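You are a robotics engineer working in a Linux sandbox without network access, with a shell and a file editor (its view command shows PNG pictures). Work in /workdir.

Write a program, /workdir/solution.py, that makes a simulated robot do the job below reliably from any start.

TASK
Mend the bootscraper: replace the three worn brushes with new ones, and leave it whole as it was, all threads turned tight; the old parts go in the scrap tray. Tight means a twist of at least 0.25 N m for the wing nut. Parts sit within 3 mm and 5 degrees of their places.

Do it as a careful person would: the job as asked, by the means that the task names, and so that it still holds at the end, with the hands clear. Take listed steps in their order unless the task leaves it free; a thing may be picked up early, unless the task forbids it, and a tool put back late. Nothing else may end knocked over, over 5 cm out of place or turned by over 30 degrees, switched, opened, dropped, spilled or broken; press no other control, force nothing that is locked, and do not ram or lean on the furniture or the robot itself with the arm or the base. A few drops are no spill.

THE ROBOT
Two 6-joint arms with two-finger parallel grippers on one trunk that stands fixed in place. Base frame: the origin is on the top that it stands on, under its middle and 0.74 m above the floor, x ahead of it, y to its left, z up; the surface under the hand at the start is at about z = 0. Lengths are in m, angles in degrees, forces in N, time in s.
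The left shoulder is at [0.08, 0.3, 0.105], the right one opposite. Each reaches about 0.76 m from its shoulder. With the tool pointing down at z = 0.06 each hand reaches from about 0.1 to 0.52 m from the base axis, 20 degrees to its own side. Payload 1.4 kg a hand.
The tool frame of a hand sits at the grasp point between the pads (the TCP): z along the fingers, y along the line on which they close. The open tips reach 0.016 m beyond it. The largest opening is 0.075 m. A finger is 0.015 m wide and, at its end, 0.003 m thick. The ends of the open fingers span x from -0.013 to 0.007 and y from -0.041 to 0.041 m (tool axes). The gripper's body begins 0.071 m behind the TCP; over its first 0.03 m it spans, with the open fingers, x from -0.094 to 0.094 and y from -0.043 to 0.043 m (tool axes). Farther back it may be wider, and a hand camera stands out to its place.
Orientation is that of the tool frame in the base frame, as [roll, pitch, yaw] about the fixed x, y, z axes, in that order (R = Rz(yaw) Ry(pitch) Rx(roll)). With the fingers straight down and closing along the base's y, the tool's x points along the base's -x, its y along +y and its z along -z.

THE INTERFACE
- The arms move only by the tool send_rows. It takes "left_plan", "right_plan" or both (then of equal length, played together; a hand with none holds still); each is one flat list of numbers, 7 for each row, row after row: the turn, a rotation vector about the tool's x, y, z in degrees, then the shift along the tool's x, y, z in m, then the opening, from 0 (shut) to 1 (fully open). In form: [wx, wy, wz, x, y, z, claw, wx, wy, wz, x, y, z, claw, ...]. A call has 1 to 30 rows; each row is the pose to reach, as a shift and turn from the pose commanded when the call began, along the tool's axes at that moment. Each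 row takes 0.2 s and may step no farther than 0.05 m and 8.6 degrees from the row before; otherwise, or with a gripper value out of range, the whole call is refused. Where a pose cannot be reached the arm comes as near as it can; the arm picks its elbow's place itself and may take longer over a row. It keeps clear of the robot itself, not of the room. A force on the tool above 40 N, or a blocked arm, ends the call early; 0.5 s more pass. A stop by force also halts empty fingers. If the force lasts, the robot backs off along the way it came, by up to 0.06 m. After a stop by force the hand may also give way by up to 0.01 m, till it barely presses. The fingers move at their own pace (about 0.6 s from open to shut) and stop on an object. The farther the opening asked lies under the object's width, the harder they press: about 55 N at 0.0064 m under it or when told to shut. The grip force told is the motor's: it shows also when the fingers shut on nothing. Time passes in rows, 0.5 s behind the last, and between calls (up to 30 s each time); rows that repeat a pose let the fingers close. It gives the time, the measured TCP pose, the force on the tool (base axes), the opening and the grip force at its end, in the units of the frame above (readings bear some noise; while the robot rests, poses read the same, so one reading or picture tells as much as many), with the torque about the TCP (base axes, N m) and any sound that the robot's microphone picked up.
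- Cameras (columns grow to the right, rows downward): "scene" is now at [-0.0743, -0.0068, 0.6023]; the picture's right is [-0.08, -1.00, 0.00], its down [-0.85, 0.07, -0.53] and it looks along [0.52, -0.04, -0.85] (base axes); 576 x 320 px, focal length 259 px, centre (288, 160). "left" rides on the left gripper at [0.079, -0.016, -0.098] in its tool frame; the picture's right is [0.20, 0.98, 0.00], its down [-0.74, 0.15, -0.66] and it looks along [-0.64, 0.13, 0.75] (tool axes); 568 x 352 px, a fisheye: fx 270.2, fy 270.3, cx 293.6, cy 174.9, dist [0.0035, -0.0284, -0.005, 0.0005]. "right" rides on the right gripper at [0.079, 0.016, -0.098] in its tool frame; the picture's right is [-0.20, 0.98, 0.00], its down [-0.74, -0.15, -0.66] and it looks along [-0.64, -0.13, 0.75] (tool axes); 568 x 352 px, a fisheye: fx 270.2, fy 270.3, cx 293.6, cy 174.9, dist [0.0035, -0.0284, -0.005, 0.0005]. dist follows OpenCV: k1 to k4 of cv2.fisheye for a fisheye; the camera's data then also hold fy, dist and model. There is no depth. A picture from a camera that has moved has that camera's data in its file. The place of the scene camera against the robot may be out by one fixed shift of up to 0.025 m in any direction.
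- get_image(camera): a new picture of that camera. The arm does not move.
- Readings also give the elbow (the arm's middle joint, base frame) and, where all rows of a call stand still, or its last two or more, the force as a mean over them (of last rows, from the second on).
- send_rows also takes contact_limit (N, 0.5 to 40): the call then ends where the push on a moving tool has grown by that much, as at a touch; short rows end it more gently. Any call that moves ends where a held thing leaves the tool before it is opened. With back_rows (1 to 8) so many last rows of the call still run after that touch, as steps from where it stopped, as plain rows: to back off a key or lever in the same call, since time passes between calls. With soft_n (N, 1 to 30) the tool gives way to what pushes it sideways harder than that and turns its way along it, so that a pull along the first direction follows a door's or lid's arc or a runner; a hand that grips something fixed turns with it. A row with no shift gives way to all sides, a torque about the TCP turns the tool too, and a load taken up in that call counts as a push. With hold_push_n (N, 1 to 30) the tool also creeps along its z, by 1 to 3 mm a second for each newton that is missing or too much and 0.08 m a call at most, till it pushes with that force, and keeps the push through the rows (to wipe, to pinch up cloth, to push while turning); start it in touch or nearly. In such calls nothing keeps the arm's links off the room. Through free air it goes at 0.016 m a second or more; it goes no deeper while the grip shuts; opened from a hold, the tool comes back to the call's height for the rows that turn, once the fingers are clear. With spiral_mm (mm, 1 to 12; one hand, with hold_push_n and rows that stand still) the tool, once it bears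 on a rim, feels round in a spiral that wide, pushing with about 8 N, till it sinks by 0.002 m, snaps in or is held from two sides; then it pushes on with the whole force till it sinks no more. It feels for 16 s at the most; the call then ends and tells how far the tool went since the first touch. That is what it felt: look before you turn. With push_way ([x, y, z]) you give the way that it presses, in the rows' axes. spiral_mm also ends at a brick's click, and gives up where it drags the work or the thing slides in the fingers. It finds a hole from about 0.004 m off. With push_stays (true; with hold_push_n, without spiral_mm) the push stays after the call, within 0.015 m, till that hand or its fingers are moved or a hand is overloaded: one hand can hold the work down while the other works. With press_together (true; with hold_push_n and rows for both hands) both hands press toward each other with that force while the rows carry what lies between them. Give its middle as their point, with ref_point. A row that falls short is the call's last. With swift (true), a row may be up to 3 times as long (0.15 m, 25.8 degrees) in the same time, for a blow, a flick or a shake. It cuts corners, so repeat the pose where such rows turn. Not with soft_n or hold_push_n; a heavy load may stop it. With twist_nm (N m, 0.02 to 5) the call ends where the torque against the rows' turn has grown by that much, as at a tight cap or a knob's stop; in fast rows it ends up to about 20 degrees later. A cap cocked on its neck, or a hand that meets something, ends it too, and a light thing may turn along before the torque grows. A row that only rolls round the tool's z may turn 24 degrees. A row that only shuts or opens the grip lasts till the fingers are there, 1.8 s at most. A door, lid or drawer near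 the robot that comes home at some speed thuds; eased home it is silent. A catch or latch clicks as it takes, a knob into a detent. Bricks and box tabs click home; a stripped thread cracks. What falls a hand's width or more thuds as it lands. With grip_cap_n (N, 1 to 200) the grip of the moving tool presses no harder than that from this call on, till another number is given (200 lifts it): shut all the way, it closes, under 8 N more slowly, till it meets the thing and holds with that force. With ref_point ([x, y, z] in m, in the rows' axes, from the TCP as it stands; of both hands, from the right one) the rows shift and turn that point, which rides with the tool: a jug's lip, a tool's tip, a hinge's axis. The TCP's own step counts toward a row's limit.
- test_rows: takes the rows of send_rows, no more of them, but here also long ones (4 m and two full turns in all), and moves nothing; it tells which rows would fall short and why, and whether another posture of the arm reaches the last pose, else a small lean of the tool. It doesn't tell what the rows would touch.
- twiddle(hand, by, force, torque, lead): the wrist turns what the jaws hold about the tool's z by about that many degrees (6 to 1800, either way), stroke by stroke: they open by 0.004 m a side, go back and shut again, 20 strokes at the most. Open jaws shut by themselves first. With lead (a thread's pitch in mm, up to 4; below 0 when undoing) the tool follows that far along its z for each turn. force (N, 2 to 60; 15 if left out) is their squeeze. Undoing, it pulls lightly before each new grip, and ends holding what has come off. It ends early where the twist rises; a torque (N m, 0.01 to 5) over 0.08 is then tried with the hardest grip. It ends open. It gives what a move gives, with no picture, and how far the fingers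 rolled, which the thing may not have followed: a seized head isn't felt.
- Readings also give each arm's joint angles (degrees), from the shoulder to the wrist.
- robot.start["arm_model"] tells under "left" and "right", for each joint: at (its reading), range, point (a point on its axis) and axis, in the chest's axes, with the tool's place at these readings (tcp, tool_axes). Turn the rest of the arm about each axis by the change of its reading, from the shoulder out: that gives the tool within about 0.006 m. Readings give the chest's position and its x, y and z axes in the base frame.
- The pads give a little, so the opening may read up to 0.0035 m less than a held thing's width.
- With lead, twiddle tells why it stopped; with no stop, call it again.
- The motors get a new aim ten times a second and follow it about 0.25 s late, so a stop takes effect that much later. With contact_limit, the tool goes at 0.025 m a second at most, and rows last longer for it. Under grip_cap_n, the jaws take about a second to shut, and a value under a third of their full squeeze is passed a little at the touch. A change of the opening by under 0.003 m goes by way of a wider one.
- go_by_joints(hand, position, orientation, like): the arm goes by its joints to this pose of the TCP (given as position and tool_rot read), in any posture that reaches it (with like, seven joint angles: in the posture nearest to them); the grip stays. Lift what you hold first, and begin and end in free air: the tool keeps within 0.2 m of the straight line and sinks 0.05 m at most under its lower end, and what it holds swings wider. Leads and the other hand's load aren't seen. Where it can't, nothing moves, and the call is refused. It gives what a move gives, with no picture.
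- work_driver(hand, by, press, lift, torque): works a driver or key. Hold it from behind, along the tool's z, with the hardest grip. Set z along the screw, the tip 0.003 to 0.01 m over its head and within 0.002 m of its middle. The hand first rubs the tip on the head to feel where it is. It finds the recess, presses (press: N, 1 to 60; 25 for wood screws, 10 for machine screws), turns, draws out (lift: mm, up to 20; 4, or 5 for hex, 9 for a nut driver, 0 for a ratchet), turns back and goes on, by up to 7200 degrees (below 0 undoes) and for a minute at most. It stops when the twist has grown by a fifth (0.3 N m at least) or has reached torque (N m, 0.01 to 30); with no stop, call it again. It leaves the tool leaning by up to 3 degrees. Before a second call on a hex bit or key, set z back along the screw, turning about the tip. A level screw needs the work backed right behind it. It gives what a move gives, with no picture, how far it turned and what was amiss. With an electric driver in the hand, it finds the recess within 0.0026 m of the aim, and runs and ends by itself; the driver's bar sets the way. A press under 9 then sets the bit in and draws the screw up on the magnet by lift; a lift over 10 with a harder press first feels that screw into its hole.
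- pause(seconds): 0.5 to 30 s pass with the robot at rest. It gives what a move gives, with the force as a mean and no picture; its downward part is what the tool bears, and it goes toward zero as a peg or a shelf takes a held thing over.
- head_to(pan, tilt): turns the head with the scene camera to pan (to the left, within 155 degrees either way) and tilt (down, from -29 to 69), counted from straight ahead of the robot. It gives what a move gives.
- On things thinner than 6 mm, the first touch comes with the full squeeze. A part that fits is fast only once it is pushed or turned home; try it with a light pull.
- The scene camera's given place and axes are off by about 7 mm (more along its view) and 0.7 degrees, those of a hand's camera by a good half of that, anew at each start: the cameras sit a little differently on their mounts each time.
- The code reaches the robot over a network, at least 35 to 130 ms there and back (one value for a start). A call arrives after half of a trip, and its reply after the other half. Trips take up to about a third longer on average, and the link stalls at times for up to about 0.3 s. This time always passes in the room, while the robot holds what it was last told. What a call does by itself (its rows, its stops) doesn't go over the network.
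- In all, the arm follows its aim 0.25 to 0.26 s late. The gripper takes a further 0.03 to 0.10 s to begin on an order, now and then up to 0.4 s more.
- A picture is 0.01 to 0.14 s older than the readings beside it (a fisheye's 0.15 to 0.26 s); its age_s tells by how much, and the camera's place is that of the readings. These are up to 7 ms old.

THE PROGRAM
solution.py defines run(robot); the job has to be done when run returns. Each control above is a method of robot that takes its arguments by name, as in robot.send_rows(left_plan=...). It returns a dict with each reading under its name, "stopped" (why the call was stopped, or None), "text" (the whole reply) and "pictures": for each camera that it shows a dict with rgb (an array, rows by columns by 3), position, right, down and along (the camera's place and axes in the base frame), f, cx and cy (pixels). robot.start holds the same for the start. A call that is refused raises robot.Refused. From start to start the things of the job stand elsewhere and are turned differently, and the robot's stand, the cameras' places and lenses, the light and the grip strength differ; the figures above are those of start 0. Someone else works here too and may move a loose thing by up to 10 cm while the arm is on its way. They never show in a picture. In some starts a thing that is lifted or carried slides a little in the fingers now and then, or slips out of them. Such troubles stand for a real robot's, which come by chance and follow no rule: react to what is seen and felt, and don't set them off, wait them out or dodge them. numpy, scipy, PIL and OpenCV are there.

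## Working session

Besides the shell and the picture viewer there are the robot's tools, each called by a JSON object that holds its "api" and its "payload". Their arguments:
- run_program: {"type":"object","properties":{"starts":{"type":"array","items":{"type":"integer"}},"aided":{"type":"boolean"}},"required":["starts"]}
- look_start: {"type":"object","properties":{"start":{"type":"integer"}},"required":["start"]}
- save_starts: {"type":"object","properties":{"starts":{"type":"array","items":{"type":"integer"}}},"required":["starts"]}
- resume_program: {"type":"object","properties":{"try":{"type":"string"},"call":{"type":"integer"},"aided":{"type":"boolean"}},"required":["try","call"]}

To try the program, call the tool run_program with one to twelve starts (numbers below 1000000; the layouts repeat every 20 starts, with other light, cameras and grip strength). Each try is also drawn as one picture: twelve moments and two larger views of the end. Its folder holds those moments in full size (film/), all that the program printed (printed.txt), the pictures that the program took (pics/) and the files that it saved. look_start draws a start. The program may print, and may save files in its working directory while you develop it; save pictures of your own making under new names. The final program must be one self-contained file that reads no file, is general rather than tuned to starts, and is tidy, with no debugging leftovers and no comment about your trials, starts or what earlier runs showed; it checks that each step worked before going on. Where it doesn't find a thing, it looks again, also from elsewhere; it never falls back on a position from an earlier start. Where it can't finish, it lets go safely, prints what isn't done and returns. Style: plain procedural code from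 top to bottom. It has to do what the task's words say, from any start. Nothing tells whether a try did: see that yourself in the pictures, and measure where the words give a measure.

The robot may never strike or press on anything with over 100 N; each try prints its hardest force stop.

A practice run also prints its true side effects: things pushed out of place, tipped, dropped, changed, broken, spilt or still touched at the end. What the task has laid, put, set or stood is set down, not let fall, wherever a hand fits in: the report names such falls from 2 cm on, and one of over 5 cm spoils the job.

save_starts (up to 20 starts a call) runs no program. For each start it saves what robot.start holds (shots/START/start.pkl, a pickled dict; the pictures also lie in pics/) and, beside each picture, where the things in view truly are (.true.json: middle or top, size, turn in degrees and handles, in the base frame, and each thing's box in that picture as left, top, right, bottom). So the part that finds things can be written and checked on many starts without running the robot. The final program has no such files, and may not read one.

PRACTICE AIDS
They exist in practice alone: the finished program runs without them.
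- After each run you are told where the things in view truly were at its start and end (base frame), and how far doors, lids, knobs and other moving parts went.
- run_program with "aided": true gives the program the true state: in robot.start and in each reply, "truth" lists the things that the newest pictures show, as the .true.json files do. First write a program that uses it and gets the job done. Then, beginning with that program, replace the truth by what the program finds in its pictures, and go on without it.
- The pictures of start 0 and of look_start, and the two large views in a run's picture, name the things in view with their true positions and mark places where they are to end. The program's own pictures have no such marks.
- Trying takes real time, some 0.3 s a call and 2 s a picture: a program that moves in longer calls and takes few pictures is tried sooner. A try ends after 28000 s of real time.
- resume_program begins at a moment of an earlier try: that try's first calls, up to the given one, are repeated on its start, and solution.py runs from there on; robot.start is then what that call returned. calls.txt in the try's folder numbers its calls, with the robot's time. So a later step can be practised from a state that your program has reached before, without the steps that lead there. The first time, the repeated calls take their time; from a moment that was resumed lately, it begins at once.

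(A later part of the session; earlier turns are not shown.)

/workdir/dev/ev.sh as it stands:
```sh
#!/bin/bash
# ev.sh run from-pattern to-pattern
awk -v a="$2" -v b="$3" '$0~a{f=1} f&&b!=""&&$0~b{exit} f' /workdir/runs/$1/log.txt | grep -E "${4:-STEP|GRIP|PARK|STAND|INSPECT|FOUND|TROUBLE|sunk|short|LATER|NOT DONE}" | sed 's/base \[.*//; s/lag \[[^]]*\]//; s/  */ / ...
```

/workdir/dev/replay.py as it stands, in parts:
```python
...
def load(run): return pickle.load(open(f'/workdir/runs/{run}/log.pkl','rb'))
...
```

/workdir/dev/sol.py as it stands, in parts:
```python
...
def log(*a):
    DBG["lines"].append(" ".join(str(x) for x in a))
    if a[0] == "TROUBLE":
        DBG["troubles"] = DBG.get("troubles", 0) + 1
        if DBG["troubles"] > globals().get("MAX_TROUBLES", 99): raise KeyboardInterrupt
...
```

{"api": "run_program", "payload": {"starts": [141,142,145,147,150,153,155,159,143,144,152,157], "aided": true}}

```text
start 141: the program ran to its end; ended at 1023 s after 666 calls; force stops 0; side effects: none; picture: runs/022_start141/film.png
truly, at the start (base frame, m): green sole brush middle [0.21, 0.168, 0.019], turned 160.0 degrees; green sole brush middle [0.374, 0.199, 0.019], turned -98.0 degrees; green sole brush middle [0.578, 0.259, 0.019], turned -163.0 degrees; black side brush middle [0.385, -0.022, 0.054], turned 90.0 degrees; black side brush middle [0.385, -0.193, 0.054], turned -90.0 degrees; wing nut middle [0.385, -0.006, 0.097], turned -90.0 degrees; wing nut middle [0.385, -0.209, 0.097], turned -90.0 degrees; worn brush middle [0.323, -0.108, 0.027], turned -90.0 degrees; worn brush middle [0.385, -0.108, 0.027], turned -90.0 degrees; worn brush middle [0.447, -0.108, 0.027], turned -90.0 degrees; scrap top [0.395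, -0.408, 0.004], turned -90.0 degrees; scrap tray middle [0.395, -0.408, 0.018], turned -90.0 degrees; bootscraper base middle [0.385, -0.108, 0.05], turned -90.0 degrees; leaflet middle [0.639, -0.126, 0.133], turned -88.0 degrees
truly, at the end (base frame, m): green sole brush middle [0.447, -0.107, 0.027], turned -90.0 degrees; green sole brush middle [0.385, -0.107, 0.027], turned -90.0 degrees; green sole brush middle [0.323, -0.107, 0.027], turned 90.0 degrees; black side brush middle [0.384, -0.022, 0.054], turned 90.0 degrees; black side brush middle [0.384, -0.194, 0.054], turned -90.0 degrees; wing nut middle [0.385, -0.006, 0.097], turned -147.0 degrees; wing nut middle [0.385, -0.21, 0.097], turned -175.0 degrees; worn brush middle [0.397, -0.468, 0.023], turned -180.0 degrees; worn brush middle [0.395, -0.406, 0.023], turned 180.0 degrees; worn brush middle [0.398, -0.344, 0.023], turned 180.0 degrees; scrap top [0.395, -0.406, 0.004], turned -90.0 degrees; scrap tray middle [0.395, -0.406, 0.018], turned -90.0 degrees; bootscraper base middle [0.385, -0.108, 0.05], turned -90.0 degrees
Trying again: the new brush 3 was not at its place
Done: the new brushes are in, both wing nuts are tight, and the worn brushes are in the tray.

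start 142: the program ran to its end; ended at 1055 s after 708 calls; force stops 0; side effects: none; picture: runs/022_start142/film.png
truly, at the start (base frame, m): green sole brush middle [0.251, 0.257, 0.019], turned -167.0 degrees; green sole brush middle [0.418, 0.327, 0.019], turned -93.0 degrees; green sole brush middle [0.485, 0.283, 0.019], turned -89.0 degrees; black side brush middle [0.385, 0.078, 0.054], turned 90.0 degrees; black side brush middle [0.385, -0.093, 0.054], turned -90.0 degrees; wing nut middle [0.385, 0.094, 0.097], turned -90.0 degrees; wing nut middle [0.385, -0.109, 0.097], turned -90.0 degrees; worn brush middle [0.323, -0.008, 0.027], turned -90.0 degrees; worn brush middle [0.385, -0.008, 0.027], turned -90.0 degrees; worn brush middle [0.447, -0.008, 0.027], turned -90.0 degrees; scrap top [0.395, -0.308, 0.004], turned -90.0 degrees; scrap tray middle [0.395, -0.308, 0.018], turned -90.0 degrees; bootscraper base middle [0.385, -0.008, 0.05], turned -90.0 degrees; leaflet middle [0.631, -0.003, 0.133], turned -93.0 degrees
truly, at the end (base frame, m): green sole brush middle [0.447, -0.007, 0.027], turned 90.0 degrees; green sole brush middle [0.384, -0.007, 0.027], turned 90.0 degrees; green sole brush middle [0.323, -0.008, 0.027], turned -90.0 degrees; black side brush middle [0.385, 0.078, 0.054], turned 90.0 degrees; black side brush middle [0.385, -0.094, 0.054], turned -90.0 degrees; wing nut middle [0.385, 0.095, 0.097], turned -43.0 degrees; wing nut middle [0.385, -0.109, 0.097], turned -159.0 degrees; worn brush middle [0.395, -0.365, 0.023], turned -180.0 degrees; worn brush middle [0.396, -0.304, 0.023], turned 180.0 degrees; worn brush middle [0.395, -0.242, 0.023], turned -180.0 degrees; scrap top [0.395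, -0.308, 0.004], turned -90.0 degrees; scrap tray middle [0.395, -0.308, 0.018], turned -90.0 degrees; table tennis ball middle [0.115, -0.788, 0.028], turned 90.0 degrees; drinks bottle middle [0.38, -0.798, 0.077], turned -90.0 degrees; kit caddy middle [0.28, -0.842, 0.023], turned -90.0 degrees; table tennis ball middle [0.115, -0.858, 0.028], turned 90.0 degrees
Trying again: the left side brush slipped out of the fingers
Trying again: the left wing nut was not at its place
Done: the new brushes are in, both wing nuts are tight, and the worn brushes are in the tray.

start 145: the program ran to its end; ended at 974 s after 683 calls; force stops 0; side effects: none; picture: runs/022_start145/film.png
truly, at the start (base frame, m): green sole brush middle [0.157, 0.119, 0.019], turned -67.0 degrees; green sole brush middle [0.284, 0.233, 0.019], turned -85.0 degrees; green sole brush middle [0.467, 0.264, 0.019], turned -173.0 degrees; black side brush middle [0.335, 0.028, 0.054], turned 90.0 degrees; black side brush middle [0.335, -0.143, 0.054], turned -90.0 degrees; wing nut middle [0.335, 0.044, 0.097], turned -90.0 degrees; wing nut middle [0.335, -0.159, 0.097], turned -90.0 degrees; worn brush middle [0.273, -0.058, 0.027], turned -90.0 degrees; worn brush middle [0.335, -0.058, 0.027], turned -90.0 degrees; worn brush middle [0.397, -0.058, 0.027], turned -90.0 degrees; scrap top [0.345, -0.358, 0.004], turned -90.0 degrees; scrap tray middle [0.345, -0.358, 0.018], turned -90.0 degrees; bootscraper base middle [0.335, -0.058, 0.05], turned -90.0 degrees; leaflet middle [0.584, -0.049, 0.133], turned -93.0 degrees
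truly, at the end (base frame, m): green sole brush middle [0.397, -0.057, 0.027], turned -90.0 degrees; green sole brush middle [0.335, -0.057, 0.027], turned -90.0 degrees; green sole brush middle [0.273, -0.057, 0.027], turned 90.0 degrees; black side brush middle [0.335, 0.028, 0.054], turned 90.0 degrees; black side brush middle [0.335, -0.143, 0.054], turned -90.0 degrees; wing nut middle [0.335, 0.045, 0.097], turned -61.0 degrees; wing nut middle [0.335, -0.159, 0.097], turned -168.0 degrees; worn brush middle [0.344, -0.416, 0.023], turned 180.0 degrees; worn brush middle [0.345, -0.356, 0.023], turned -180.0 degrees; worn brush middle [0.347, -0.293, 0.023], turned -180.0 degrees; scrap top [0.345, -0.359, 0.004], turned -90.0 degrees; scrap tray middle [0.345, -0.359, 0.018], turned -90.0 degrees; bootscraper base middle [0.335, -0.057, 0.05], turned -90.0 degrees; drinks bottle middle [0.33, -0.848, 0.077], turned -90.0 degrees; table tennis ball middle [0.065, -0.838, 0.028], turned 90.0 degrees
Trying again: the left wing nut was not at its place
Done: the new brushes are in, both wing nuts are tight, and the worn brushes are in the tray.

start 147: the program ran to its end; ended at 910 s after 621 calls; force stops 0; side effects: none; picture: runs/022_start147/film.png
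truly, at the start (base frame, m): green sole brush middle [0.239, 0.203, 0.019], turned 104.0 degrees; green sole brush middle [0.358, 0.253, 0.019], turned -91.0 degrees; green sole brush middle [0.466, 0.332, 0.019], turned 92.0 degrees; black side brush middle [0.335, 0.028, 0.054], turned 90.0 degrees; black side brush middle [0.335, -0.143, 0.054], turned -90.0 degrees; wing nut middle [0.335, 0.044, 0.097], turned -90.0 degrees; wing nut middle [0.335, -0.159, 0.097], turned -90.0 degrees; worn brush middle [0.273, -0.058, 0.027], turned -90.0 degrees; worn brush middle [0.335, -0.058, 0.027], turned -90.0 degrees; worn brush middle [0.397, -0.058, 0.027], turned -90.0 degrees; scrap top [0.345, -0.358, 0.004], turned -90.0 degrees; scrap tray middle [0.345, -0.358, 0.018], turned -90.0 degrees; bootscraper base middle [0.335, -0.058, 0.05], turned -90.0 degrees; leaflet middle [0.59, -0.045, 0.133], turned -92.0 degrees
truly, at the end (base frame, m): green sole brush middle [0.397, -0.058, 0.027], turned 90.0 degrees; green sole brush middle [0.335, -0.058, 0.027], turned -90.0 degrees; green sole brush middle [0.273, -0.058, 0.027], turned 90.0 degrees; black side brush middle [0.335, 0.029, 0.054], turned 90.0 degrees; black side brush middle [0.335, -0.144, 0.054], turned -90.0 degrees; wing nut middle [0.335, 0.045, 0.097], turned -56.0 degrees; wing nut middle [0.335, -0.159, 0.097], turned -164.0 degrees; worn brush middle [0.344, -0.416, 0.023], turned -180.0 degrees; worn brush middle [0.344, -0.356, 0.023], turned -180.0 degrees; worn brush middle [0.346, -0.294, 0.023], turned -180.0 degrees; scrap top [0.345, -0.358, 0.004], turned -90.0 degrees; scrap tray middle [0.345, -0.358, 0.018], turned -90.0 degrees; bootscraper base middle [0.335, -0.057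, 0.05], turned -90.0 degrees; drinks bottle middle [0.33, -0.848, 0.077], turned -90.0 degrees; table tennis ball middle [0.065, -0.838, 0.028], turned 90.0 degrees
Done: the new brushes are in, both wing nuts are tight, and the worn brushes are in the tray.

start 150: the program ran to its end; ended at 1139 s after 775 calls; force stops 0; side effects: none; picture: runs/022_start150/film.png
truly, at the start (base frame, m): green sole brush middle [0.325, 0.164, 0.019], turned -93.0 degrees; green sole brush middle [0.429, 0.221, 0.019], turned -76.0 degrees; green sole brush middle [0.144, 0.126, 0.019], turned 106.0 degrees; black side brush middle [0.385, -0.022, 0.054], turned 90.0 degrees; black side brush middle [0.385, -0.193, 0.054], turned -90.0 degrees; wing nut middle [0.385, -0.006, 0.097], turned -90.0 degrees; wing nut middle [0.385, -0.209, 0.097], turned -90.0 degrees; worn brush middle [0.323, -0.108, 0.027], turned -90.0 degrees; worn brush middle [0.385, -0.108, 0.027], turned -90.0 degrees; worn brush middle [0.447, -0.108, 0.027], turned -90.0 degrees; scrap top [0.395, -0.408, 0.004], turned -90.0 degrees; scrap tray middle [0.395, -0.408, 0.018], turned -90.0 degrees; bootscraper base middle [0.385, -0.108, 0.05], turned -90.0 degrees; leaflet middle [0.632, -0.072, 0.133], turned -93.0 degrees
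truly, at the end (base frame, m): green sole brush middle [0.385, -0.107, 0.027], turned -90.0 degrees; green sole brush middle [0.323, -0.108, 0.027], turned -90.0 degrees; green sole brush middle [0.447, -0.107, 0.027], turned 90.0 degrees; black side brush middle [0.385, -0.022, 0.054], turned 89.0 degrees; black side brush middle [0.385, -0.193, 0.054], turned -91.0 degrees; wing nut middle [0.385, -0.006, 0.097], turned -150.0 degrees; wing nut middle [0.385, -0.21, 0.097], turned -180.0 degrees; worn brush middle [0.395, -0.465, 0.023], turned -180.0 degrees; worn brush middle [0.396, -0.405, 0.023], turned -180.0 degrees; worn brush middle [0.395, -0.344, 0.023], turned -180.0 degrees; scrap top [0.395, -0.407, 0.004], turned -90.0 degrees; scrap tray middle [0.395, -0.407, 0.018], turned -90.0 degrees; bootscraper base middle [0.385, -0.108, 0.05], turned -90.0 degrees
Trying again: the right side brush did not go down into its place
Trying again: the right side brush did not go down into its place
Done: the new brushes are in, both wing nuts are tight, and the worn brushes are in the tray.

start 153: the program ran to its end; ended at 1036 s after 693 calls; force stops 0; side effects: none; picture: runs/022_start153/film.png
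truly, at the start (base frame, m): green sole brush middle [0.146, 0.113, 0.019], turned -61.0 degrees; green sole brush middle [0.42, 0.172, 0.019], turned 80.0 degrees; green sole brush middle [0.644, 0.198, 0.019], turned -62.0 degrees; black side brush middle [0.385, -0.022, 0.054], turned 90.0 degrees; black side brush middle [0.385, -0.193, 0.054], turned -90.0 degrees; wing nut middle [0.385, -0.006, 0.097], turned -90.0 degrees; wing nut middle [0.385, -0.209, 0.097], turned -90.0 degrees; worn brush middle [0.323, -0.108, 0.027], turned -90.0 degrees; worn brush middle [0.385, -0.108, 0.027], turned -90.0 degrees; worn brush middle [0.447, -0.108, 0.027], turned -90.0 degrees; scrap top [0.395, -0.408, 0.004], turned -90.0 degrees; scrap tray middle [0.395, -0.408, 0.018], turned -90.0 degrees; bootscraper base middle [0.385, -0.108, 0.05], turned -90.0 degrees; leaflet middle [0.64, -0.129, 0.133], turned -91.0 degrees
truly, at the end (base frame, m): green sole brush middle [0.447, -0.107, 0.027], turned -90.0 degrees; green sole brush middle [0.385, -0.107, 0.027], turned 90.0 degrees; green sole brush middle [0.323, -0.108, 0.027], turned -90.0 degrees; black side brush middle [0.384, -0.021, 0.054], turned 90.0 degrees; black side brush middle [0.384, -0.194, 0.054], turned -90.0 degrees; wing nut middle [0.385, -0.006, 0.097], turned -155.0 degrees; wing nut middle [0.385, -0.21, 0.097], turned -180.0 degrees; worn brush middle [0.394, -0.468, 0.023], turned -179.0 degrees; worn brush middle [0.395, -0.406, 0.023], turned -180.0 degrees; worn brush middle [0.396, -0.343, 0.023], turned -180.0 degrees; scrap top [0.395, -0.408, 0.004], turned -90.0 degrees; scrap tray middle [0.395, -0.408, 0.018], turned -90.0 degrees; bootscraper base middle [0.385, -0.108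, 0.05], turned -90.0 degrees
Done: the new brushes are in, both wing nuts are tight, and the worn brushes are in the tray.

start 155: the program ran to its end; ended at 997 s after 661 calls; force stops 0; side effects: none; picture: runs/022_start155/film.png
truly, at the start (base frame, m): green sole brush middle [0.188, 0.234, 0.019], turned -75.0 degrees; green sole brush middle [0.358, 0.104, 0.019], turned 7.0 degrees; green sole brush middle [0.572, 0.198, 0.019], turned -43.0 degrees; black side brush middle [0.335, -0.022, 0.054], turned 90.0 degrees; black side brush middle [0.335, -0.193, 0.054], turned -90.0 degrees; wing nut middle [0.335, -0.006, 0.097], turned -90.0 degrees; wing nut middle [0.335, -0.209, 0.097], turned -90.0 degrees; worn brush middle [0.273, -0.108, 0.027], turned -90.0 degrees; worn brush middle [0.335, -0.108, 0.027], turned -90.0 degrees; worn brush middle [0.397, -0.108, 0.027], turned -90.0 degrees; scrap top [0.345, -0.408, 0.004], turned -90.0 degrees; scrap tray middle [0.345, -0.408, 0.018], turned -90.0 degrees; leaflet middle [0.576, -0.228, 0.133], turned -92.0 degrees; bootscraper base middle [0.335, -0.108, 0.05], turned -90.0 degrees
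truly, at the end (base frame, m): green sole brush middle [0.397, -0.107, 0.027], turned -90.0 degrees; green sole brush middle [0.335, -0.108, 0.027], turned 90.0 degrees; green sole brush middle [0.273, -0.108, 0.027], turned -90.0 degrees; black side brush middle [0.336, -0.022, 0.054], turned 90.0 degrees; black side brush middle [0.334, -0.194, 0.054], turned -90.0 degrees; wing nut middle [0.335, -0.006, 0.097], turned -147.0 degrees; wing nut middle [0.335, -0.21, 0.097], turned -176.0 degrees; worn brush middle [0.346, -0.469, 0.023], turned 180.0 degrees; worn brush middle [0.345, -0.406, 0.023], turned -180.0 degrees; worn brush middle [0.346, -0.346, 0.023], turned -180.0 degrees; scrap top [0.345, -0.41, 0.004], turned -90.0 degrees; scrap tray middle [0.345, -0.41, 0.018], turned -90.0 degrees; bootscraper base middle [0.335, -0.108, 0.05], turned -90.0 degrees; leaflet middle [0.576, -0.228, 0.133], turned -92.0 degrees
Done: the new brushes are in, both wing nuts are tight, and the worn brushes are in the tray.

start 159: the program ran to its end; ended at 1032 s after 697 calls; force stops 0; side effects: none; picture: runs/022_start159/film.png
truly, at the start (base frame, m): green sole brush middle [0.183, 0.159, 0.019], turned 107.0 degrees; green sole brush middle [0.355, 0.212, 0.019], turned -68.0 degrees; green sole brush middle [0.532, 0.23, 0.019], turned -171.0 degrees; black side brush middle [0.335, -0.022, 0.054], turned 90.0 degrees; black side brush middle [0.335, -0.193, 0.054], turned -90.0 degrees; wing nut middle [0.335, -0.006, 0.097], turned -90.0 degrees; wing nut middle [0.335, -0.209, 0.097], turned -90.0 degrees; worn brush middle [0.273, -0.108, 0.027], turned -90.0 degrees; worn brush middle [0.335, -0.108, 0.027], turned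 -90.0 degrees; worn brush middle [0.397, -0.108, 0.027], turned -90.0 degrees; scrap top [0.345, -0.408, 0.004], turned -90.0 degrees; scrap tray middle [0.345, -0.408, 0.018], turned -90.0 degrees; bootscraper base middle [0.335, -0.108, 0.05], turned -90.0 degrees; leaflet middle [0.573, -0.125, 0.133], turned -88.0 degrees
truly, at the end (base frame, m): green sole brush middle [0.397, -0.107, 0.027], turned -90.0 degrees; green sole brush middle [0.335, -0.107, 0.027], turned 90.0 degrees; green sole brush middle [0.273, -0.108, 0.027], turned 90.0 degrees; black side brush middle [0.334, -0.021, 0.054], turned 90.0 degrees; black side brush middle [0.334, -0.194, 0.054], turned -90.0 degrees; wing nut middle [0.335, -0.006, 0.097], turned -157.0 degrees; wing nut middle [0.335, -0.21, 0.097], turned -176.0 degrees; worn brush middle [0.347, -0.467, 0.023], turned -180.0 degrees; worn brush middle [0.347, -0.405, 0.023], turned -180.0 degrees; worn brush middle [0.346, -0.343, 0.023], turned -180.0 degrees; scrap top [0.345, -0.408, 0.004], turned -90.0 degrees; scrap tray middle [0.345, -0.408, 0.018], turned -90.0 degrees; bootscraper base middle [0.335, -0.108, 0.05], turned -90.0 degrees
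Done: the new brushes are in, both wing nuts are tight, and the worn brushes are in the tray.

start 143: the program ran to its end; ended at 999 s after 663 calls; force stops 0; side effects: none; picture: runs/022_start143/film.png
truly, at the start (base frame, m): green sole brush middle [0.134, 0.447, 0.019], turned 106.0 degrees; green sole brush middle [0.359, 0.46, 0.019], turned -93.0 degrees; green sole brush middle [0.516, 0.563, 0.019], turned 129.0 degrees; black side brush middle [0.385, 0.278, 0.054], turned 90.0 degrees; black side brush middle [0.385, 0.107, 0.054], turned -90.0 degrees; wing nut middle [0.385, 0.294, 0.097], turned -90.0 degrees; wing nut middle [0.385, 0.091, 0.097], turned -90.0 degrees; worn brush middle [0.323, 0.192, 0.027], turned -90.0 degrees; worn brush middle [0.385, 0.192, 0.027], turned -90.0 degrees; worn brush middle [0.447, 0.192, 0.027], turned -90.0 degrees; scrap top [0.395, -0.108, 0.004], turned -90.0 degrees; bootscraper base middle [0.385, 0.192, 0.05], turned -90.0 degrees; scrap tray middle [0.395, -0.108, 0.018], turned -90.0 degrees; leaflet middle [0.639, 0.189, 0.133], turned -92.0 degrees; drinks bottle middle [0.38, -0.598, 0.077], turned -90.0 degrees; kit caddy middle [0.28, -0.642, 0.023], turned -90.0 degrees
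truly, at the end (base frame, m): green sole brush middle [0.447, 0.193, 0.027], turned -90.0 degrees; green sole brush middle [0.384, 0.193, 0.027], turned -90.0 degrees; green sole brush middle [0.323, 0.193, 0.027], turned -90.0 degrees; black side brush middle [0.385, 0.279, 0.054], turned 90.0 degrees; black side brush middle [0.385, 0.107, 0.054], turned -90.0 degrees; wing nut middle [0.385, 0.295, 0.097], turned -13.0 degrees; wing nut middle [0.385, 0.091, 0.097], turned -46.0 degrees; worn brush middle [0.399, -0.169, 0.023], turned -179.0 degrees; worn brush middle [0.394, -0.106, 0.023], turned 0.0 degrees; worn brush middle [0.399, -0.048, 0.023], turned -180.0 degrees; scrap top [0.395, -0.108, 0.004], turned -90.0 degrees; scrap tray middle [0.395, -0.108, 0.018], turned -90.0 degrees; table tennis ball middle [0.115, -0.588, 0.028], turned 90.0 degrees; bootscraper base middle [0.385, 0.193, 0.05], turned -90.0 degrees; drinks bottle middle [0.38, -0.598, 0.077], turned -90.0 degrees; kit caddy middle [0.28, -0.642, 0.023], turned -90.0 degrees
Trying again: the new brush 1 was not at its place
Done: the new brushes are in, both wing nuts are tight, and the worn brushes are in the tray.

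start 144: the program ran to its end; ended at 958 s after 640 calls; force stops 0; side effects: none; picture: runs/022_start144/film.png
truly, at the start (base frame, m): green sole brush middle [0.244, 0.413, 0.019], turned 123.0 degrees; green sole brush middle [0.405, 0.352, 0.019], turned -87.0 degrees; green sole brush middle [0.552, 0.445, 0.019], turned 90.0 degrees; black side brush middle [0.385, 0.178, 0.054], turned 90.0 degrees; black side brush middle [0.385, 0.007, 0.054], turned -90.0 degrees; wing nut middle [0.385, 0.194, 0.097], turned -90.0 degrees; wing nut middle [0.385, -0.009, 0.097], turned -90.0 degrees; worn brush middle [0.323, 0.092, 0.027], turned -90.0 degrees; worn brush middle [0.385, 0.092, 0.027], turned -90.0 degrees; worn brush middle [0.447, 0.092, 0.027], turned -90.0 degrees; scrap top [0.395, -0.208, 0.004], turned -90.0 degrees; scrap tray middle [0.395, -0.208, 0.018], turned -90.0 degrees; bootscraper base middle [0.385, 0.092, 0.05], turned -90.0 degrees; leaflet middle [0.628, 0.105, 0.133], turned -92.0 degrees; drinks bottle middle [0.38, -0.698, 0.077], turned -90.0 degrees
truly, at the end (base frame, m): green sole brush middle [0.447, 0.093, 0.027], turned 90.0 degrees; green sole brush middle [0.385, 0.093, 0.027], turned -90.0 degrees; green sole brush middle [0.324, 0.093, 0.027], turned 90.0 degrees; black side brush middle [0.386, 0.179, 0.054], turned 90.0 degrees; black side brush middle [0.385, 0.007, 0.054], turned -90.0 degrees; wing nut middle [0.385, 0.195, 0.097], turned -32.0 degrees; wing nut middle [0.385, -0.009, 0.097], turned -151.0 degrees; worn brush middle [0.392, -0.266, 0.023], turned 180.0 degrees; worn brush middle [0.392, -0.204, 0.023], turned -180.0 degrees; worn brush middle [0.396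, -0.143, 0.023], turned 180.0 degrees; scrap top [0.395, -0.207, 0.004], turned -90.0 degrees; scrap tray middle [0.395, -0.207, 0.018], turned -90.0 degrees; table tennis ball middle [0.115, -0.688, 0.028], turned 90.0 degrees; drinks bottle middle [0.38, -0.698, 0.077], turned -90.0 degrees; bootscraper base middle [0.385, 0.093, 0.05], turned -90.0 degrees; kit caddy middle [0.28, -0.742, 0.023], turned -90.0 degrees
Done: the new brushes are in, both wing nuts are tight, and the worn brushes are in the tray.

start 152: the program ran to its end; ended at 1070 s after 692 calls; force stops 0; side effects: none; picture: runs/022_start152/film.png
truly, at the start (base frame, m): green sole brush middle [0.276, 0.435, 0.019], turned 142.0 degrees; green sole brush middle [0.405, 0.388, 0.019], turned -91.0 degrees; green sole brush middle [0.529, 0.359, 0.019], turned 59.0 degrees; black side brush middle [0.385, 0.178, 0.054], turned 90.0 degrees; black side brush middle [0.385, 0.007, 0.054], turned -90.0 degrees; wing nut middle [0.385, 0.194, 0.097], turned -90.0 degrees; wing nut middle [0.385, -0.009, 0.097], turned -90.0 degrees; worn brush middle [0.323, 0.092, 0.027], turned -90.0 degrees; worn brush middle [0.385, 0.092, 0.027], turned -90.0 degrees; worn brush middle [0.447, 0.092, 0.027], turned -90.0 degrees; scrap top [0.395, -0.208, 0.004], turned -90.0 degrees; scrap tray middle [0.395, -0.208, 0.018], turned -90.0 degrees; bootscraper base middle [0.385, 0.092, 0.05], turned -90.0 degrees; leaflet middle [0.641, 0.016, 0.133], turned -88.0 degrees; drinks bottle middle [0.38, -0.698, 0.077], turned -90.0 degrees
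truly, at the end (base frame, m): green sole brush middle [0.447, 0.093, 0.027], turned 90.0 degrees; green sole brush middle [0.385, 0.093, 0.027], turned 90.0 degrees; green sole brush middle [0.323, 0.093, 0.027], turned -90.0 degrees; black side brush middle [0.385, 0.178, 0.054], turned 90.0 degrees; black side brush middle [0.385, 0.007, 0.054], turned -90.0 degrees; wing nut middle [0.385, 0.195, 0.097], turned -34.0 degrees; wing nut middle [0.385, -0.009, 0.097], turned -159.0 degrees; worn brush middle [0.396, -0.267, 0.023], turned -179.0 degrees; worn brush middle [0.396, -0.208, 0.023], turned -180.0 degrees; worn brush middle [0.395, -0.145, 0.023], turned -180.0 degrees; scrap top [0.395, -0.207, 0.004], turned -90.0 degrees; scrap tray middle [0.395, -0.207, 0.018], turned -90.0 degrees; table tennis ball middle [0.115, -0.688, 0.028], turned 90.0 degrees; drinks bottle middle [0.38, -0.698, 0.077], turned -90.0 degrees; bootscraper base middle [0.385, 0.093, 0.05], turned -90.0 degrees; kit caddy middle [0.28, -0.742, 0.023], turned -90.0 degrees
Trying again: the fingers missed the hub of the right wing nut
Done: the new brushes are in, both wing nuts are tight, and the worn brushes are in the tray.

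start 157: the program ran to its end; ended at 1059 s after 703 calls; force stops 0; side effects: none; picture: runs/022_start157/film.png
truly, at the start (base frame, m): green sole brush middle [0.164, 0.212, 0.019], turned 80.0 degrees; green sole brush middle [0.382, 0.364, 0.019], turned 83.0 degrees; green sole brush middle [0.55, 0.295, 0.019], turned 132.0 degrees; black side brush middle [0.335, 0.028, 0.054], turned 90.0 degrees; black side brush middle [0.335, -0.143, 0.054], turned -90.0 degrees; wing nut middle [0.335, 0.044, 0.097], turned -90.0 degrees; wing nut middle [0.335, -0.159, 0.097], turned -90.0 degrees; worn brush middle [0.273, -0.058, 0.027], turned -90.0 degrees; worn brush middle [0.335, -0.058, 0.027], turned -90.0 degrees; worn brush middle [0.397, -0.058, 0.027], turned -90.0 degrees; scrap top [0.345, -0.358, 0.004], turned -90.0 degrees; scrap tray middle [0.345, -0.358, 0.018], turned -90.0 degrees; bootscraper base middle [0.335, -0.058, 0.05], turned -90.0 degrees; leaflet middle [0.589, -0.057, 0.133], turned -90.0 degrees
truly, at the end (base frame, m): green sole brush middle [0.397, -0.057, 0.027], turned 90.0 degrees; green sole brush middle [0.335, -0.058, 0.027], turned -90.0 degrees; green sole brush middle [0.273, -0.057, 0.027], turned 90.0 degrees; black side brush middle [0.335, 0.028, 0.054], turned 90.0 degrees; black side brush middle [0.336, -0.143, 0.054], turned -90.0 degrees; wing nut middle [0.335, 0.044, 0.097], turned -62.0 degrees; wing nut middle [0.335, -0.16, 0.097], turned -165.0 degrees; worn brush middle [0.344, -0.417, 0.023], turned -180.0 degrees; worn brush middle [0.347, -0.357, 0.023], turned -180.0 degrees; worn brush middle [0.347, -0.294, 0.023], turned -180.0 degrees; scrap top [0.345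, -0.357, 0.004], turned -90.0 degrees; scrap tray middle [0.345, -0.357, 0.018], turned -90.0 degrees; bootscraper base middle [0.335, -0.058, 0.05], turned -90.0 degrees; drinks bottle middle [0.33, -0.848, 0.077], turned -90.0 degrees; table tennis ball middle [0.065, -0.838, 0.028], turned 90.0 degrees
Trying again: the right side brush did not go down into its place
Done: the new brushes are in, both wing nuts are tight, and the worn brushes are in the tray.
```

```bash
cd /workdir/dev
for s in 150 157; do echo == $s; ./ev.sh 022_start$s "STEP 14" "STEP 15" "GRIP|PARK|TROUBLE|sunk|short|measure" 150; done; awk '/STEP 14/{f=1} /STEP 15/{exit} f' ../runs/022_start150/log.txt | grep -E "TRUE|sunk" | sed 's/  */ /g; s/right side brush//' | cut -c1-150 | awk 'NR<=14'
```

```text
== 150
GRIP right side brush right [ 0.004 -0.016 0.046] lean 15 0
 measure right side brush ['0.93', '0.93', '0.93'] [ 0.8 0.3 -0.6] [-0. 0.1 0.1] sd [0.9 0.7 0.8]
 measure right side brush ['0.91', '0.91', '0.91'] [-1.8 -0.1 0.2] [ 0. -0.6 -0.3] sd [0.7 0.7 0.8]
 sunk 14.5 sunk 3.0 sunk 2.9 sunk 3.0 sunk 3.0 sunk 2.9 sunk 2.6 sunk 3.0 sunk 3.1 sunk 3.0 sunk 3.0 short 25.1
 measure right side brush ['0.92', '0.92', '0.92'] [-0.4 -0.1 0.4] [0. 0.4 0. ] sd [0.7 0.7 0.8]
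TROUBLE right side brush did not go down into its place
 measure right side brush ['0.89', '0.91', '0.89'] [ 0.1 0.2 -0.4] [-0. -0.1 -0.1] sd [0.9 0.7 0.8]
 measure right side brush ['0.91', '0.91', '0.91'] [ 0.7 -0.1 -6.5] [ 0.1 -0.6 0.1] sd [0.8 0.7 0.9]
 sunk 15.7 sunk 2.7 sunk 2.9 sunk 2.9 sunk 2.8 sunk 2.8 sunk 2.7 sunk 2.6 sunk 2.6 sunk 2.7 sunk 2.8 short 23.8
 measure right side brush ['0.85', '0.83', '0.85'] [-0. -0.1 0.3] [ 0. -0. 0.1] sd [0.8 0.7 0.9]
TROUBLE right side brush did not go down into its place
 PARK right side brush [ 180. -540.] room 0.02
 measure right side brush ['0.42', '0.42', '0.18'] [ 0. -0.3 -5.1] [ 0.1 0.1 -0. ] sd [0.9 0.9 1.7]
 short -1.1
GRIP right side brush right [ 0.024 -0.016 0.046] lean 15 0
 measure right side brush ['0.97', '0.97', '0.97'] [-1.3 -0. -1.8] [-0.1 -0.6 -0.4] sd [0.5 0.4 0.5]
 measure right side brush ['0.91', '0.91', '0.92'] [-0.4 0. -0.2] [-0.1 0.1 0.1] sd [0.5 0.4 0.7]
 sunk 13.4 sunk 2.8 sunk 2.6 sunk 3.0 sunk 2.8 sunk 2.8 sunk 3.2 sunk 2.7 sunk 13.5 short 0.7
 measure right side brush ['0.90'] [0.5 0.4 0.6] [ 0.6 0. -0.3] sd [0.9 1.5 0.7]
== 157
GRIP right side brush right [ 0.004 -0.016 0.046] lean 15 0
 measure right side brush ['0.68', '0.68', '0.68'] [-0.2 0.2 -0.6] [-0. -0.3 -0.1] sd [0.8 0.8 0.9]
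 measure right side brush ['0.84', '0.84', '0.84'] [-0.1 0.1 -0.1] [-0.1 -0. -0.1] sd [0.7 0.7 0.8]
 sunk 12.4 sunk 3.2 sunk 3.0 sunk 3.3 sunk 3.2 sunk 3.0 sunk 3.1 sunk 3.0 sunk 2.9 sunk 3.0 sunk 3.2 short 23.3
 measure right side brush ['0.75', '0.75', '0.75'] [-0.2 -0.2 0.4] [0. 0.3 0.1] sd [0.6 0.7 0.7]
TROUBLE right side brush did not go down into its place
 measure right side brush ['0.60', '0.60', '0.60'] [ 0.2 0.1 -0.4] [-0. -0.1 -0. ] sd [0.8 0.8 0.9]
 measure right side brush ['0.91', '0.91', '0.91'] [-0. 0.1 -0.1] [-0. -0.1 -0. ] sd [0.6 0.7 0.8]
 sunk 15.1 sunk 3.3 sunk 3.3 sunk 3.4 sunk 14.1 short -0.2
 measure right side brush ['0.95'] [1.3 0.3 0.1] [0.3 0.5 0.2] sd [1.9 1.8 1. ]
 TRUE  [ 198. -518. 32.] -179.0 0 est-true [-10.7 -1. 0. ] 90.0
 TRUE  [ 197. -518. 32.] -179.0 0 est-true [-10.6 -1. 0. ] 89.8 base [0.385, -0.108] -90.0 est-true [-3.3 0.7]
 TRUE  [ 195. -516. 46.] -180.0 0 est-true [-9.9 -1.2 0.2] -89.2 base [0.385, -0.108] -90.0 est-true [-3.3 0.7]
 TRUE  [ 387. -193. 151.] -90.0 1 est-true [-4.8 0.3 -0.1] 90.0 base [0.385, -0.108] -90.0 est-true [-4.1 -0.3]
 TRUE  [ 385. -194. 133.] -90.0 1 est-true [-5.1 0.4 0.8] 89.9 base [0.385, -0.108] -90.0 est-true [-4.1 -0.3]
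 sunk 14.5
 TRUE  [ 385. -194. 70.] -90.0 1 est-true [-4.8 0.2 -0.6] -89.7 base [0.385, -0.108] -90.0 est-true [-4.1 -0.3]
 sunk 3.0
 TRUE  [ 384. -194. 73.] -89.0 1 est-true [-4.6 0.2 0.6] -89.8 base [0.385, -0.108] -90.0 est-true [-4.1 -0.3]
 sunk 2.9
 TRUE  [ 385. -194. 70.] -91.0 1 est-true [-4.4 0.2 0.5] 89.8 base [0.385, -0.108] -90.0 est-true [-4.1 -0.3]
 sunk 3.0
 TRUE  [ 386. -194. 73.] -90.0 1 est-true [-5.5 0.6 -0. ] 89.9 base [0.385, -0.108] -90.0 est-true [-4.1 -0.3]
 sunk 3.0
```

```bash
cd /workdir/dev; grep -n -B12 -A14 "missed the hub" ../runs/022_start152/log.txt | sed 's/lag \[[^]]*\]//; s/  */ /g' | cut -c1-190
```

```text
97-t69 c45 r [380.9 -10.2 103.2] yaw -48.2 z [ 7.7 -7. ] F [ 1.1 1.1 -0.9] Mz 0.06 gap 15.6 60.3 {'grip_cap_n': 200} 
98-t72 c46 r [378.3 -7.7 104.4] yaw 132.4 z [-6. 8.6] F [ 2.6 1.2 -1.5] Mz -0.09 gap 16.0 59.8 {'swift': True} 
99- TRUE right wing nut [385. -10. 99.] 130.0 0 est-true [-5. 1.1 0. ] 2.3 base [0.385, 0.092] -90.0 est-true [-5.7 0.6]
100- rose 1.2 h 2.0
101-t74 c47 r [378.1 -7.4 103.8] yaw 132.4 z [-6.1 8.6] F [ 0.2 -0.2 0.3] Mz 0.03 gap 75.2 0.0 {'grip_cap_n': 200} {'right hand out of reach, approached as far as the arm can': 'row 1 (row 1
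102-t78 c49 r [378.7 -7.3 103.8] yaw -48.0 z [ 7.8 -6.5] F [4.7 4.9 1.7] Mz 0.06 gap 75.2 0.1 {'swift': True} 
103-PHOTO 9 right
104- see base
105- fit 0.86 surprise 0.6 [ 0.6 0.5 -0. ] [-0. -0.1 -0.2]
106-t80 c52 r [377. -6. 110.7] yaw -48.2 z [ 8.3 -5.8] F [ 0.6 -1.1 -0.8] Mz 0.02 gap 75.2 0.2 
107- off [-1.1 0.2 2.5] [ 1.6 -1.6 -0.1]
108-t81 c53 r [375.9 -5.7 118. ] yaw -48.2 z [ 8.4 -5.5] F [3.2 1.7 1.6] Mz 0.02 gap 2.4 60.1 {'grip_cap_n': 200} 
109:TROUBLE the fingers missed the hub of the right wing nut
110-t83 c54 r [375.9 -5.6 117.9] yaw -48.3 z [ 8.3 -5.5] F [0.3 0.3 0.8] Mz 0.03 gap 52.4 0.0 {'grip_cap_n': 200} 
111-t84 c55 r [375.8 -5.2 141.7] yaw -49.1 z [11.5 -1.8] F [ 0.4 0.9 -0.1] Mz -0.08 gap 52.4 0.0 
112- off [-0.2 0.4 -1.2] [ 3.8 -3.2 -0. ]
113- lookouts 26 [('2.0', array([-40., 0., 40.]), 0), ('2.2', array([-80., 0., 40.]), 0)]
114- TEST [348. -37. 148.] every row is in reach
115- travel cost 1.35 top 148 lack 0 rows 15
116-t90 c58 r [346.8 -36.7 148.2] yaw 42.3 z [6.2 5.7] F [-6.6 -5.6 -3.9] Mz 0.02 gap 75.2 0.1 
117-PHOTO 10 right
118- see base
119- fit 0.86 surprise 0.6 [-0.5 0.3 -0.2] [0.1 0. 0.3]
120- travel cost 2.05 top 142 lack 0 rows 13
121-t95 c61 r [382.4 -10.9 136.5] yaw 133.4 z [-1.9 11.2] F [-2.9 -3.5 -1.5] Mz -0.03 gap 75.2 0.1 
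122-PHOTO 11 right
123- see base
```

```bash
cd /workdir/dev; python3 - <<'E'
import pickle,numpy as np
np.set_printoptions(precision=1,suppress=True,linewidth=220)
D=pickle.load(open('/workdir/runs/022_start152/log.pkl','rb'))
for m in D['moves']:
    if 52<m['t']<86: print(m['name'][0],round(m['t'],1),'q',m['q'],'aim',m['qs'],'sent',(1000*m['sent'][:3,3]),'read',(1000*m['read'][:3,3]),'tool',1000*m['tool'][:3,3])
E
sed -n 101p ../runs/022_start152/log.txt | cut -c180-500; grep -c "out of reach" ../runs/02[12]_*/log.txt | grep -v ":0"; grep -h "out of reach" ../runs/02[12]_*/log.txt | sed 's/lag.*gap/gap/; s/hand out of reach, approached as far as the arm can//; s/  */ /g' | cut -c1-250 | head -24
```

```text
r 52.3 q [ 42.3  39.2  55.4  86.   79.1 -88.9] aim [ 42.5  37.   55.1  85.6  79.2 -89.8] sent [389.3 -14.6 121.5] read [387.4 -17.  104.4] tool [380.4 -10.4 105. ]
r 54.0 q [ 42.3  39.4  55.2  86.2  79.1 -88.8] aim [ 42.5  37.   55.1  85.6  79.2 -89.8] sent [389.3 -14.6 121.5] read [387.3 -17.6 103.7] tool [380.3 -10.5 104.3]
r 57.9 q [38.8 39.8 54.8 85.8 98.8 87.1] aim [38.6 38.6 55.2 85.8 99.2 87.9] sent [388.1 -16.1 110. ] read [387.4 -14.5 102.9] tool [379.5  -7.4 103.3]
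r 59.1 q [38.7 39.7 54.9 86.  99.5 87.4] aim [38.6 38.6 55.2 85.8 99.2 87.9] sent [388.1 -16.1 110. ] read [388.4 -17.4 103.2] tool [380.7 -10.1 103.6]
r 62.3 q [ 42.3  39.2  55.6  85.9  78.3 -88.8] aim [ 42.5  36.9  55.1  85.6  79.1 -89.8] sent [389.2 -14.5 122. ] read [385.5 -15.  103.9] tool [378.5  -8.5 104.5]
r 63.9 q [ 42.4  39.3  55.4  85.8  78.2 -88.8] aim [ 42.5  36.9  55.1  85.6  79.1 -89.8] sent [389.2 -14.5 122. ] read [385.3 -14.1 103.5] tool [378.3  -7.5 104.1]
r 67.8 q [38.7 40.1 54.4 86.1 98.8 87.3] aim [38.6 38.5 55.2 85.7 99.1 87.9] sent [388.1 -16.1 110.5] read [388.5 -15.2 102.9] tool [380.8  -7.9 103.3]
r 69.0 q [38.7 40.  54.5 86.3 99.4 87.4] aim [38.6 38.5 55.2 85.7 99.1 87.9] sent [388.1 -16.1 110.5] read [388.3 -17.2 102.8] tool [380.9 -10.2 103.2]
r 72.1 q [ 42.5  39.5  54.9  86.3  78.5 -88.8] aim [ 42.5  36.8  55.2  85.5  79.1 -89.8] sent [389.2 -14.4 122.6] read [385.3 -14.2 103.8] tool [378.3  -7.7 104.4]
r 73.8 q [ 42.6  39.6  54.9  86.3  78.5 -88.7] aim [ 42.5  36.8  55.2  85.5  79.1 -89.8] sent [389.2 -14.4 122.6] read [385.2 -14.2 103.3] tool [378.1  -7.4 103.8]
r 77.7 q [39.  39.5 55.2 85.7 99.1 87.5] aim [38.6 38.4 55.3 85.6 99.1 87.9] sent [388.1 -16.1 111.1] read [386.7 -14.5 103.4] tool [378.7  -7.3 103.8]
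r 79.9 q [39.2 38.6 55.2 85.9 98.9 87.9] aim [39.4 38.4 53.8 86.8 98.3 88. ] sent [382.5  -9.3 117.8] read [383.3 -11.5 110.2] tool [377.   -6.  110.7]
r 81.1 q [39.2 38.4 53.8 87.1 98.7 87.9] aim [39.4 38.4 53.8 86.8 98.3 88. ] sent [382.5  -9.3 117.8] read [382.2 -11.2 117.4] tool [375.9  -5.7 118. ]
r 82.8 q [39.2 38.6 53.6 87.3 98.7 88. ] aim [39.4 38.4 53.8 86.8 98.3 88. ] sent [382.5  -9.3 117.8] read [382.5 -11.5 117.3] tool [375.9  -5.6 117.9]
r 83.8 q [38.9 33.4 56.9 84.2 97.8 87.8] aim [38.6 32.5 57.4 83.7 97.4 87.4] sent [384.  -13.6 145. ] read [383.9 -12.2 140.3] tool [375.8  -5.2 141.7]
pproached as far as the arm can': 'row 1 (row 1: joint 4 at its end (1 is at the shoulder); short by 0.0 m and 4.0 degrees)'}
../runs/021_start132/log.txt:11
../runs/022_start152/log.txt:8
../runs/022_start153/log.txt:10
t51 c37 r [384.3 -10.5 105.8] yaw 131.8 z [-5. 8.8] gap 75.0 0.1 {'grip_cap_n': 200} {'right ': "row 1 (row 1: the arm can't take that pose from this posture; short by 0.0 m and 3.0 degrees)"}
t61 c42 r [381.4 -7.1 104.1] yaw 132.1 z [-5.9 8.8] gap 74.7 0.1 {'grip_cap_n': 200} {'right ': 'row 1 (row 1: joint 4 at its end (1 is at the shoulder); short by 0.0 m and 4.0 degrees)'}
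t71 c47 r [384. -10.1 106.1] yaw 132.0 z [-5.3 8.8] gap 75.0 0.1 {'grip_cap_n': 200} {'right ': 'row 1 (row 1: joint 4 at its end (1 is at the shoulder); short by 0.0 m and 3.0 degrees)'}
t83 c55 r [384.5 -10.3 107.3] yaw 132.0 z [-5. 8.7] gap 75.0 0.1 {'grip_cap_n': 200} {'right ': 'row 1 (row 1: joint 4 at its end (1 is at the shoulder); short by 0.0 m and 3.0 degrees)'}
t92 c60 r [384.4 -10.1 108. ] yaw 132.0 z [-4.8 9.2] gap 75.0 0.0 {'grip_cap_n': 200} {'right ': "row 1 (row 1: the arm can't take that pose from this posture; short by 0.0 m and 3.0 degrees)"}
t102 c65 r [384.4 -9.9 108.4] yaw 131.9 z [-4.7 9. ] gap 75.0 0.0 {'grip_cap_n': 200} {'right ': 'row 1 (row 1: joint 4 at its end (1 is at the shoulder); short by 0.0 m and 3.0 degrees)'}
t113 c73 r [384.4 -10.6 111.2] yaw 132.0 z [-4.8 9.4] gap 74.7 0.1 {'grip_cap_n': 200} {'right ': 'row 1 (row 1: joint 4 at its end (1 is at the shoulder); short by 0.0 m and 3.0 degrees)'}
t123 c78 r [385.3 -11.3 108.3] yaw 131.8 z [-4.4 8.9] gap 74.7 0.0 {'grip_cap_n': 200} {'right ': "row 1 (row 1: the arm can't take that pose from this posture; short by 0.0 m and 4.0 degrees)"}
t133 c83 r [385.2 -10.7 108.3] yaw 131.8 z [-4.8 8.8] gap 74.7 0.0 {'grip_cap_n': 200} {'right ': 'row 1 (row 1: joint 4 at its end (1 is at the shoulder); short by 0.0 m and 4.0 degrees)'}
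t145 c91 r [384.8 -10.8 110.7] yaw 132.0 z [-4.6 9.4] gap 74.7 0.1 {'grip_cap_n': 200} {'right ': 'row 1 (row 1: joint 4 at its end (1 is at the shoulder); short by 0.0 m and 3.0 degrees)'}
t155 c96 r [384.2 -9.5 110.8] yaw 132.0 z [-4.5 9.3] gap 75.0 0.0 {'grip_cap_n': 200} {'right ': 'row 1 (row 1: joint 4 at its end (1 is at the shoulder); short by 0.0 m and 4.0 degrees)'}
t54 c37 r [380.3 -10.5 104.3] yaw 132.2 z [-5.6 8.2] gap 74.8 0.1 {'grip_cap_n': 200} {'right ': 'row 1 (row 1: joint 4 at its end (1 is at the shoulder); short by 0.0 m and 3.0 degrees)'}
t64 c42 r [378.3 -7.5 104.1] yaw 132.4 z [-6.1 9. ] gap 75.2 0.1 {'grip_cap_n': 200} {'right ': 'row 1 (row 1: joint 4 at its end (1 is at the shoulder); short by 0.0 m and 3.0 degrees)'}
t74 c47 r [378.1 -7.4 103.8] yaw 132.4 z [-6.1 8.6] gap 75.2 0.0 {'grip_cap_n': 200} {'right ': 'row 1 (row 1: joint 4 at its end (1 is at the shoulder); short by 0.0 m and 4.0 degrees)'}
t110 c71 r [380.3 -9.2 105.7] yaw 132.4 z [-5.7 8.7] gap 74.4 0.2 {'grip_cap_n': 200} {'right ': 'row 1 (row 1: joint 4 at its end (1 is at the shoulder); short by 0.0 m and 3.0 degrees)'}
t141 c87 r [380.1 -9.7 109.6] yaw 132.4 z [-5.3 8.9] gap 75.2 0.0 {'grip_cap_n': 200} {'right ': 'row 1 (row 1: joint 4 at its end (1 is at the shoulder); short by 0.0 m and 3.0 degrees)'}
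t151 c92 r [380.6 -10.2 109.3] yaw 132.0 z [-5.4 8.6] gap 75.2 0.1 {'grip_cap_n': 200} {'right ': 'row 1 (row 1: joint 4 at its end (1 is at the shoulder); short by 0.0 m and 4.0 degrees)'}
t172 c104 r [380.6 -10.3 110.5] yaw 132.0 z [-5.4 9. ] gap 74.8 0.0 {'grip_cap_n': 200} {'right ': 'row 1 (row 1: joint 4 at its end (1 is at the shoulder); short by 0.0 m and 4.0 degrees)'}
t182 c109 r [380. -9.5 109.9] yaw 132.5 z [-5.2 8.8] gap 74.8 0.0 {'grip_cap_n': 200} {'right ': 'row 1 (row 1: joint 4 at its end (1 is at the shoulder); short by 0.0 m and 4.0 degrees)'}
t217 c135 r [384.3 -6.8 111.2] yaw 131.7 z [-5.3 9.7] gap 75.0 0.0 {'grip_cap_n': 200} {'right ': 'row 1 (row 1: joint 4 at its end (1 is at the shoulder); short by 0.0 m and 3.0 degrees)'}
t227 c140 r [384.9 -7.4 106.5] yaw 131.9 z [-5.4 9.1] gap 74.7 0.2 {'grip_cap_n': 200} {'right ': 'row 1 (row 1: joint 4 at its end (1 is at the shoulder); short by 0.0 m and 3.0 degrees)'}
t236 c145 r [385.1 -7.3 106.4] yaw 131.9 z [-5.5 9.1] gap 75.0 0.1 {'grip_cap_n': 200} {'right ': 'row 1 (row 1: joint 4 at its end (1 is at the shoulder); short by 0.0 m and 3.0 degrees)'}
t248 c153 r [383.8 -6.3 112.2] yaw 132.1 z [-5.3 9.7] gap 74.7 0.1 {'grip_cap_n': 200} {'right ': 'row 1 (row 1: joint 4 at its end (1 is at the shoulder); short by 0.0 m and 3.0 degrees)'}
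t267 c162 r [384.5 -6.7 108. ] yaw 131.9 z [-5.4 9.2] gap 75.0 0.1 {'grip_cap_n': 200} {'right ': 'row 1 (row 1: joint 4 at its end (1 is at the shoulder); short by 0.0 m and 4.0 degrees)'}
```

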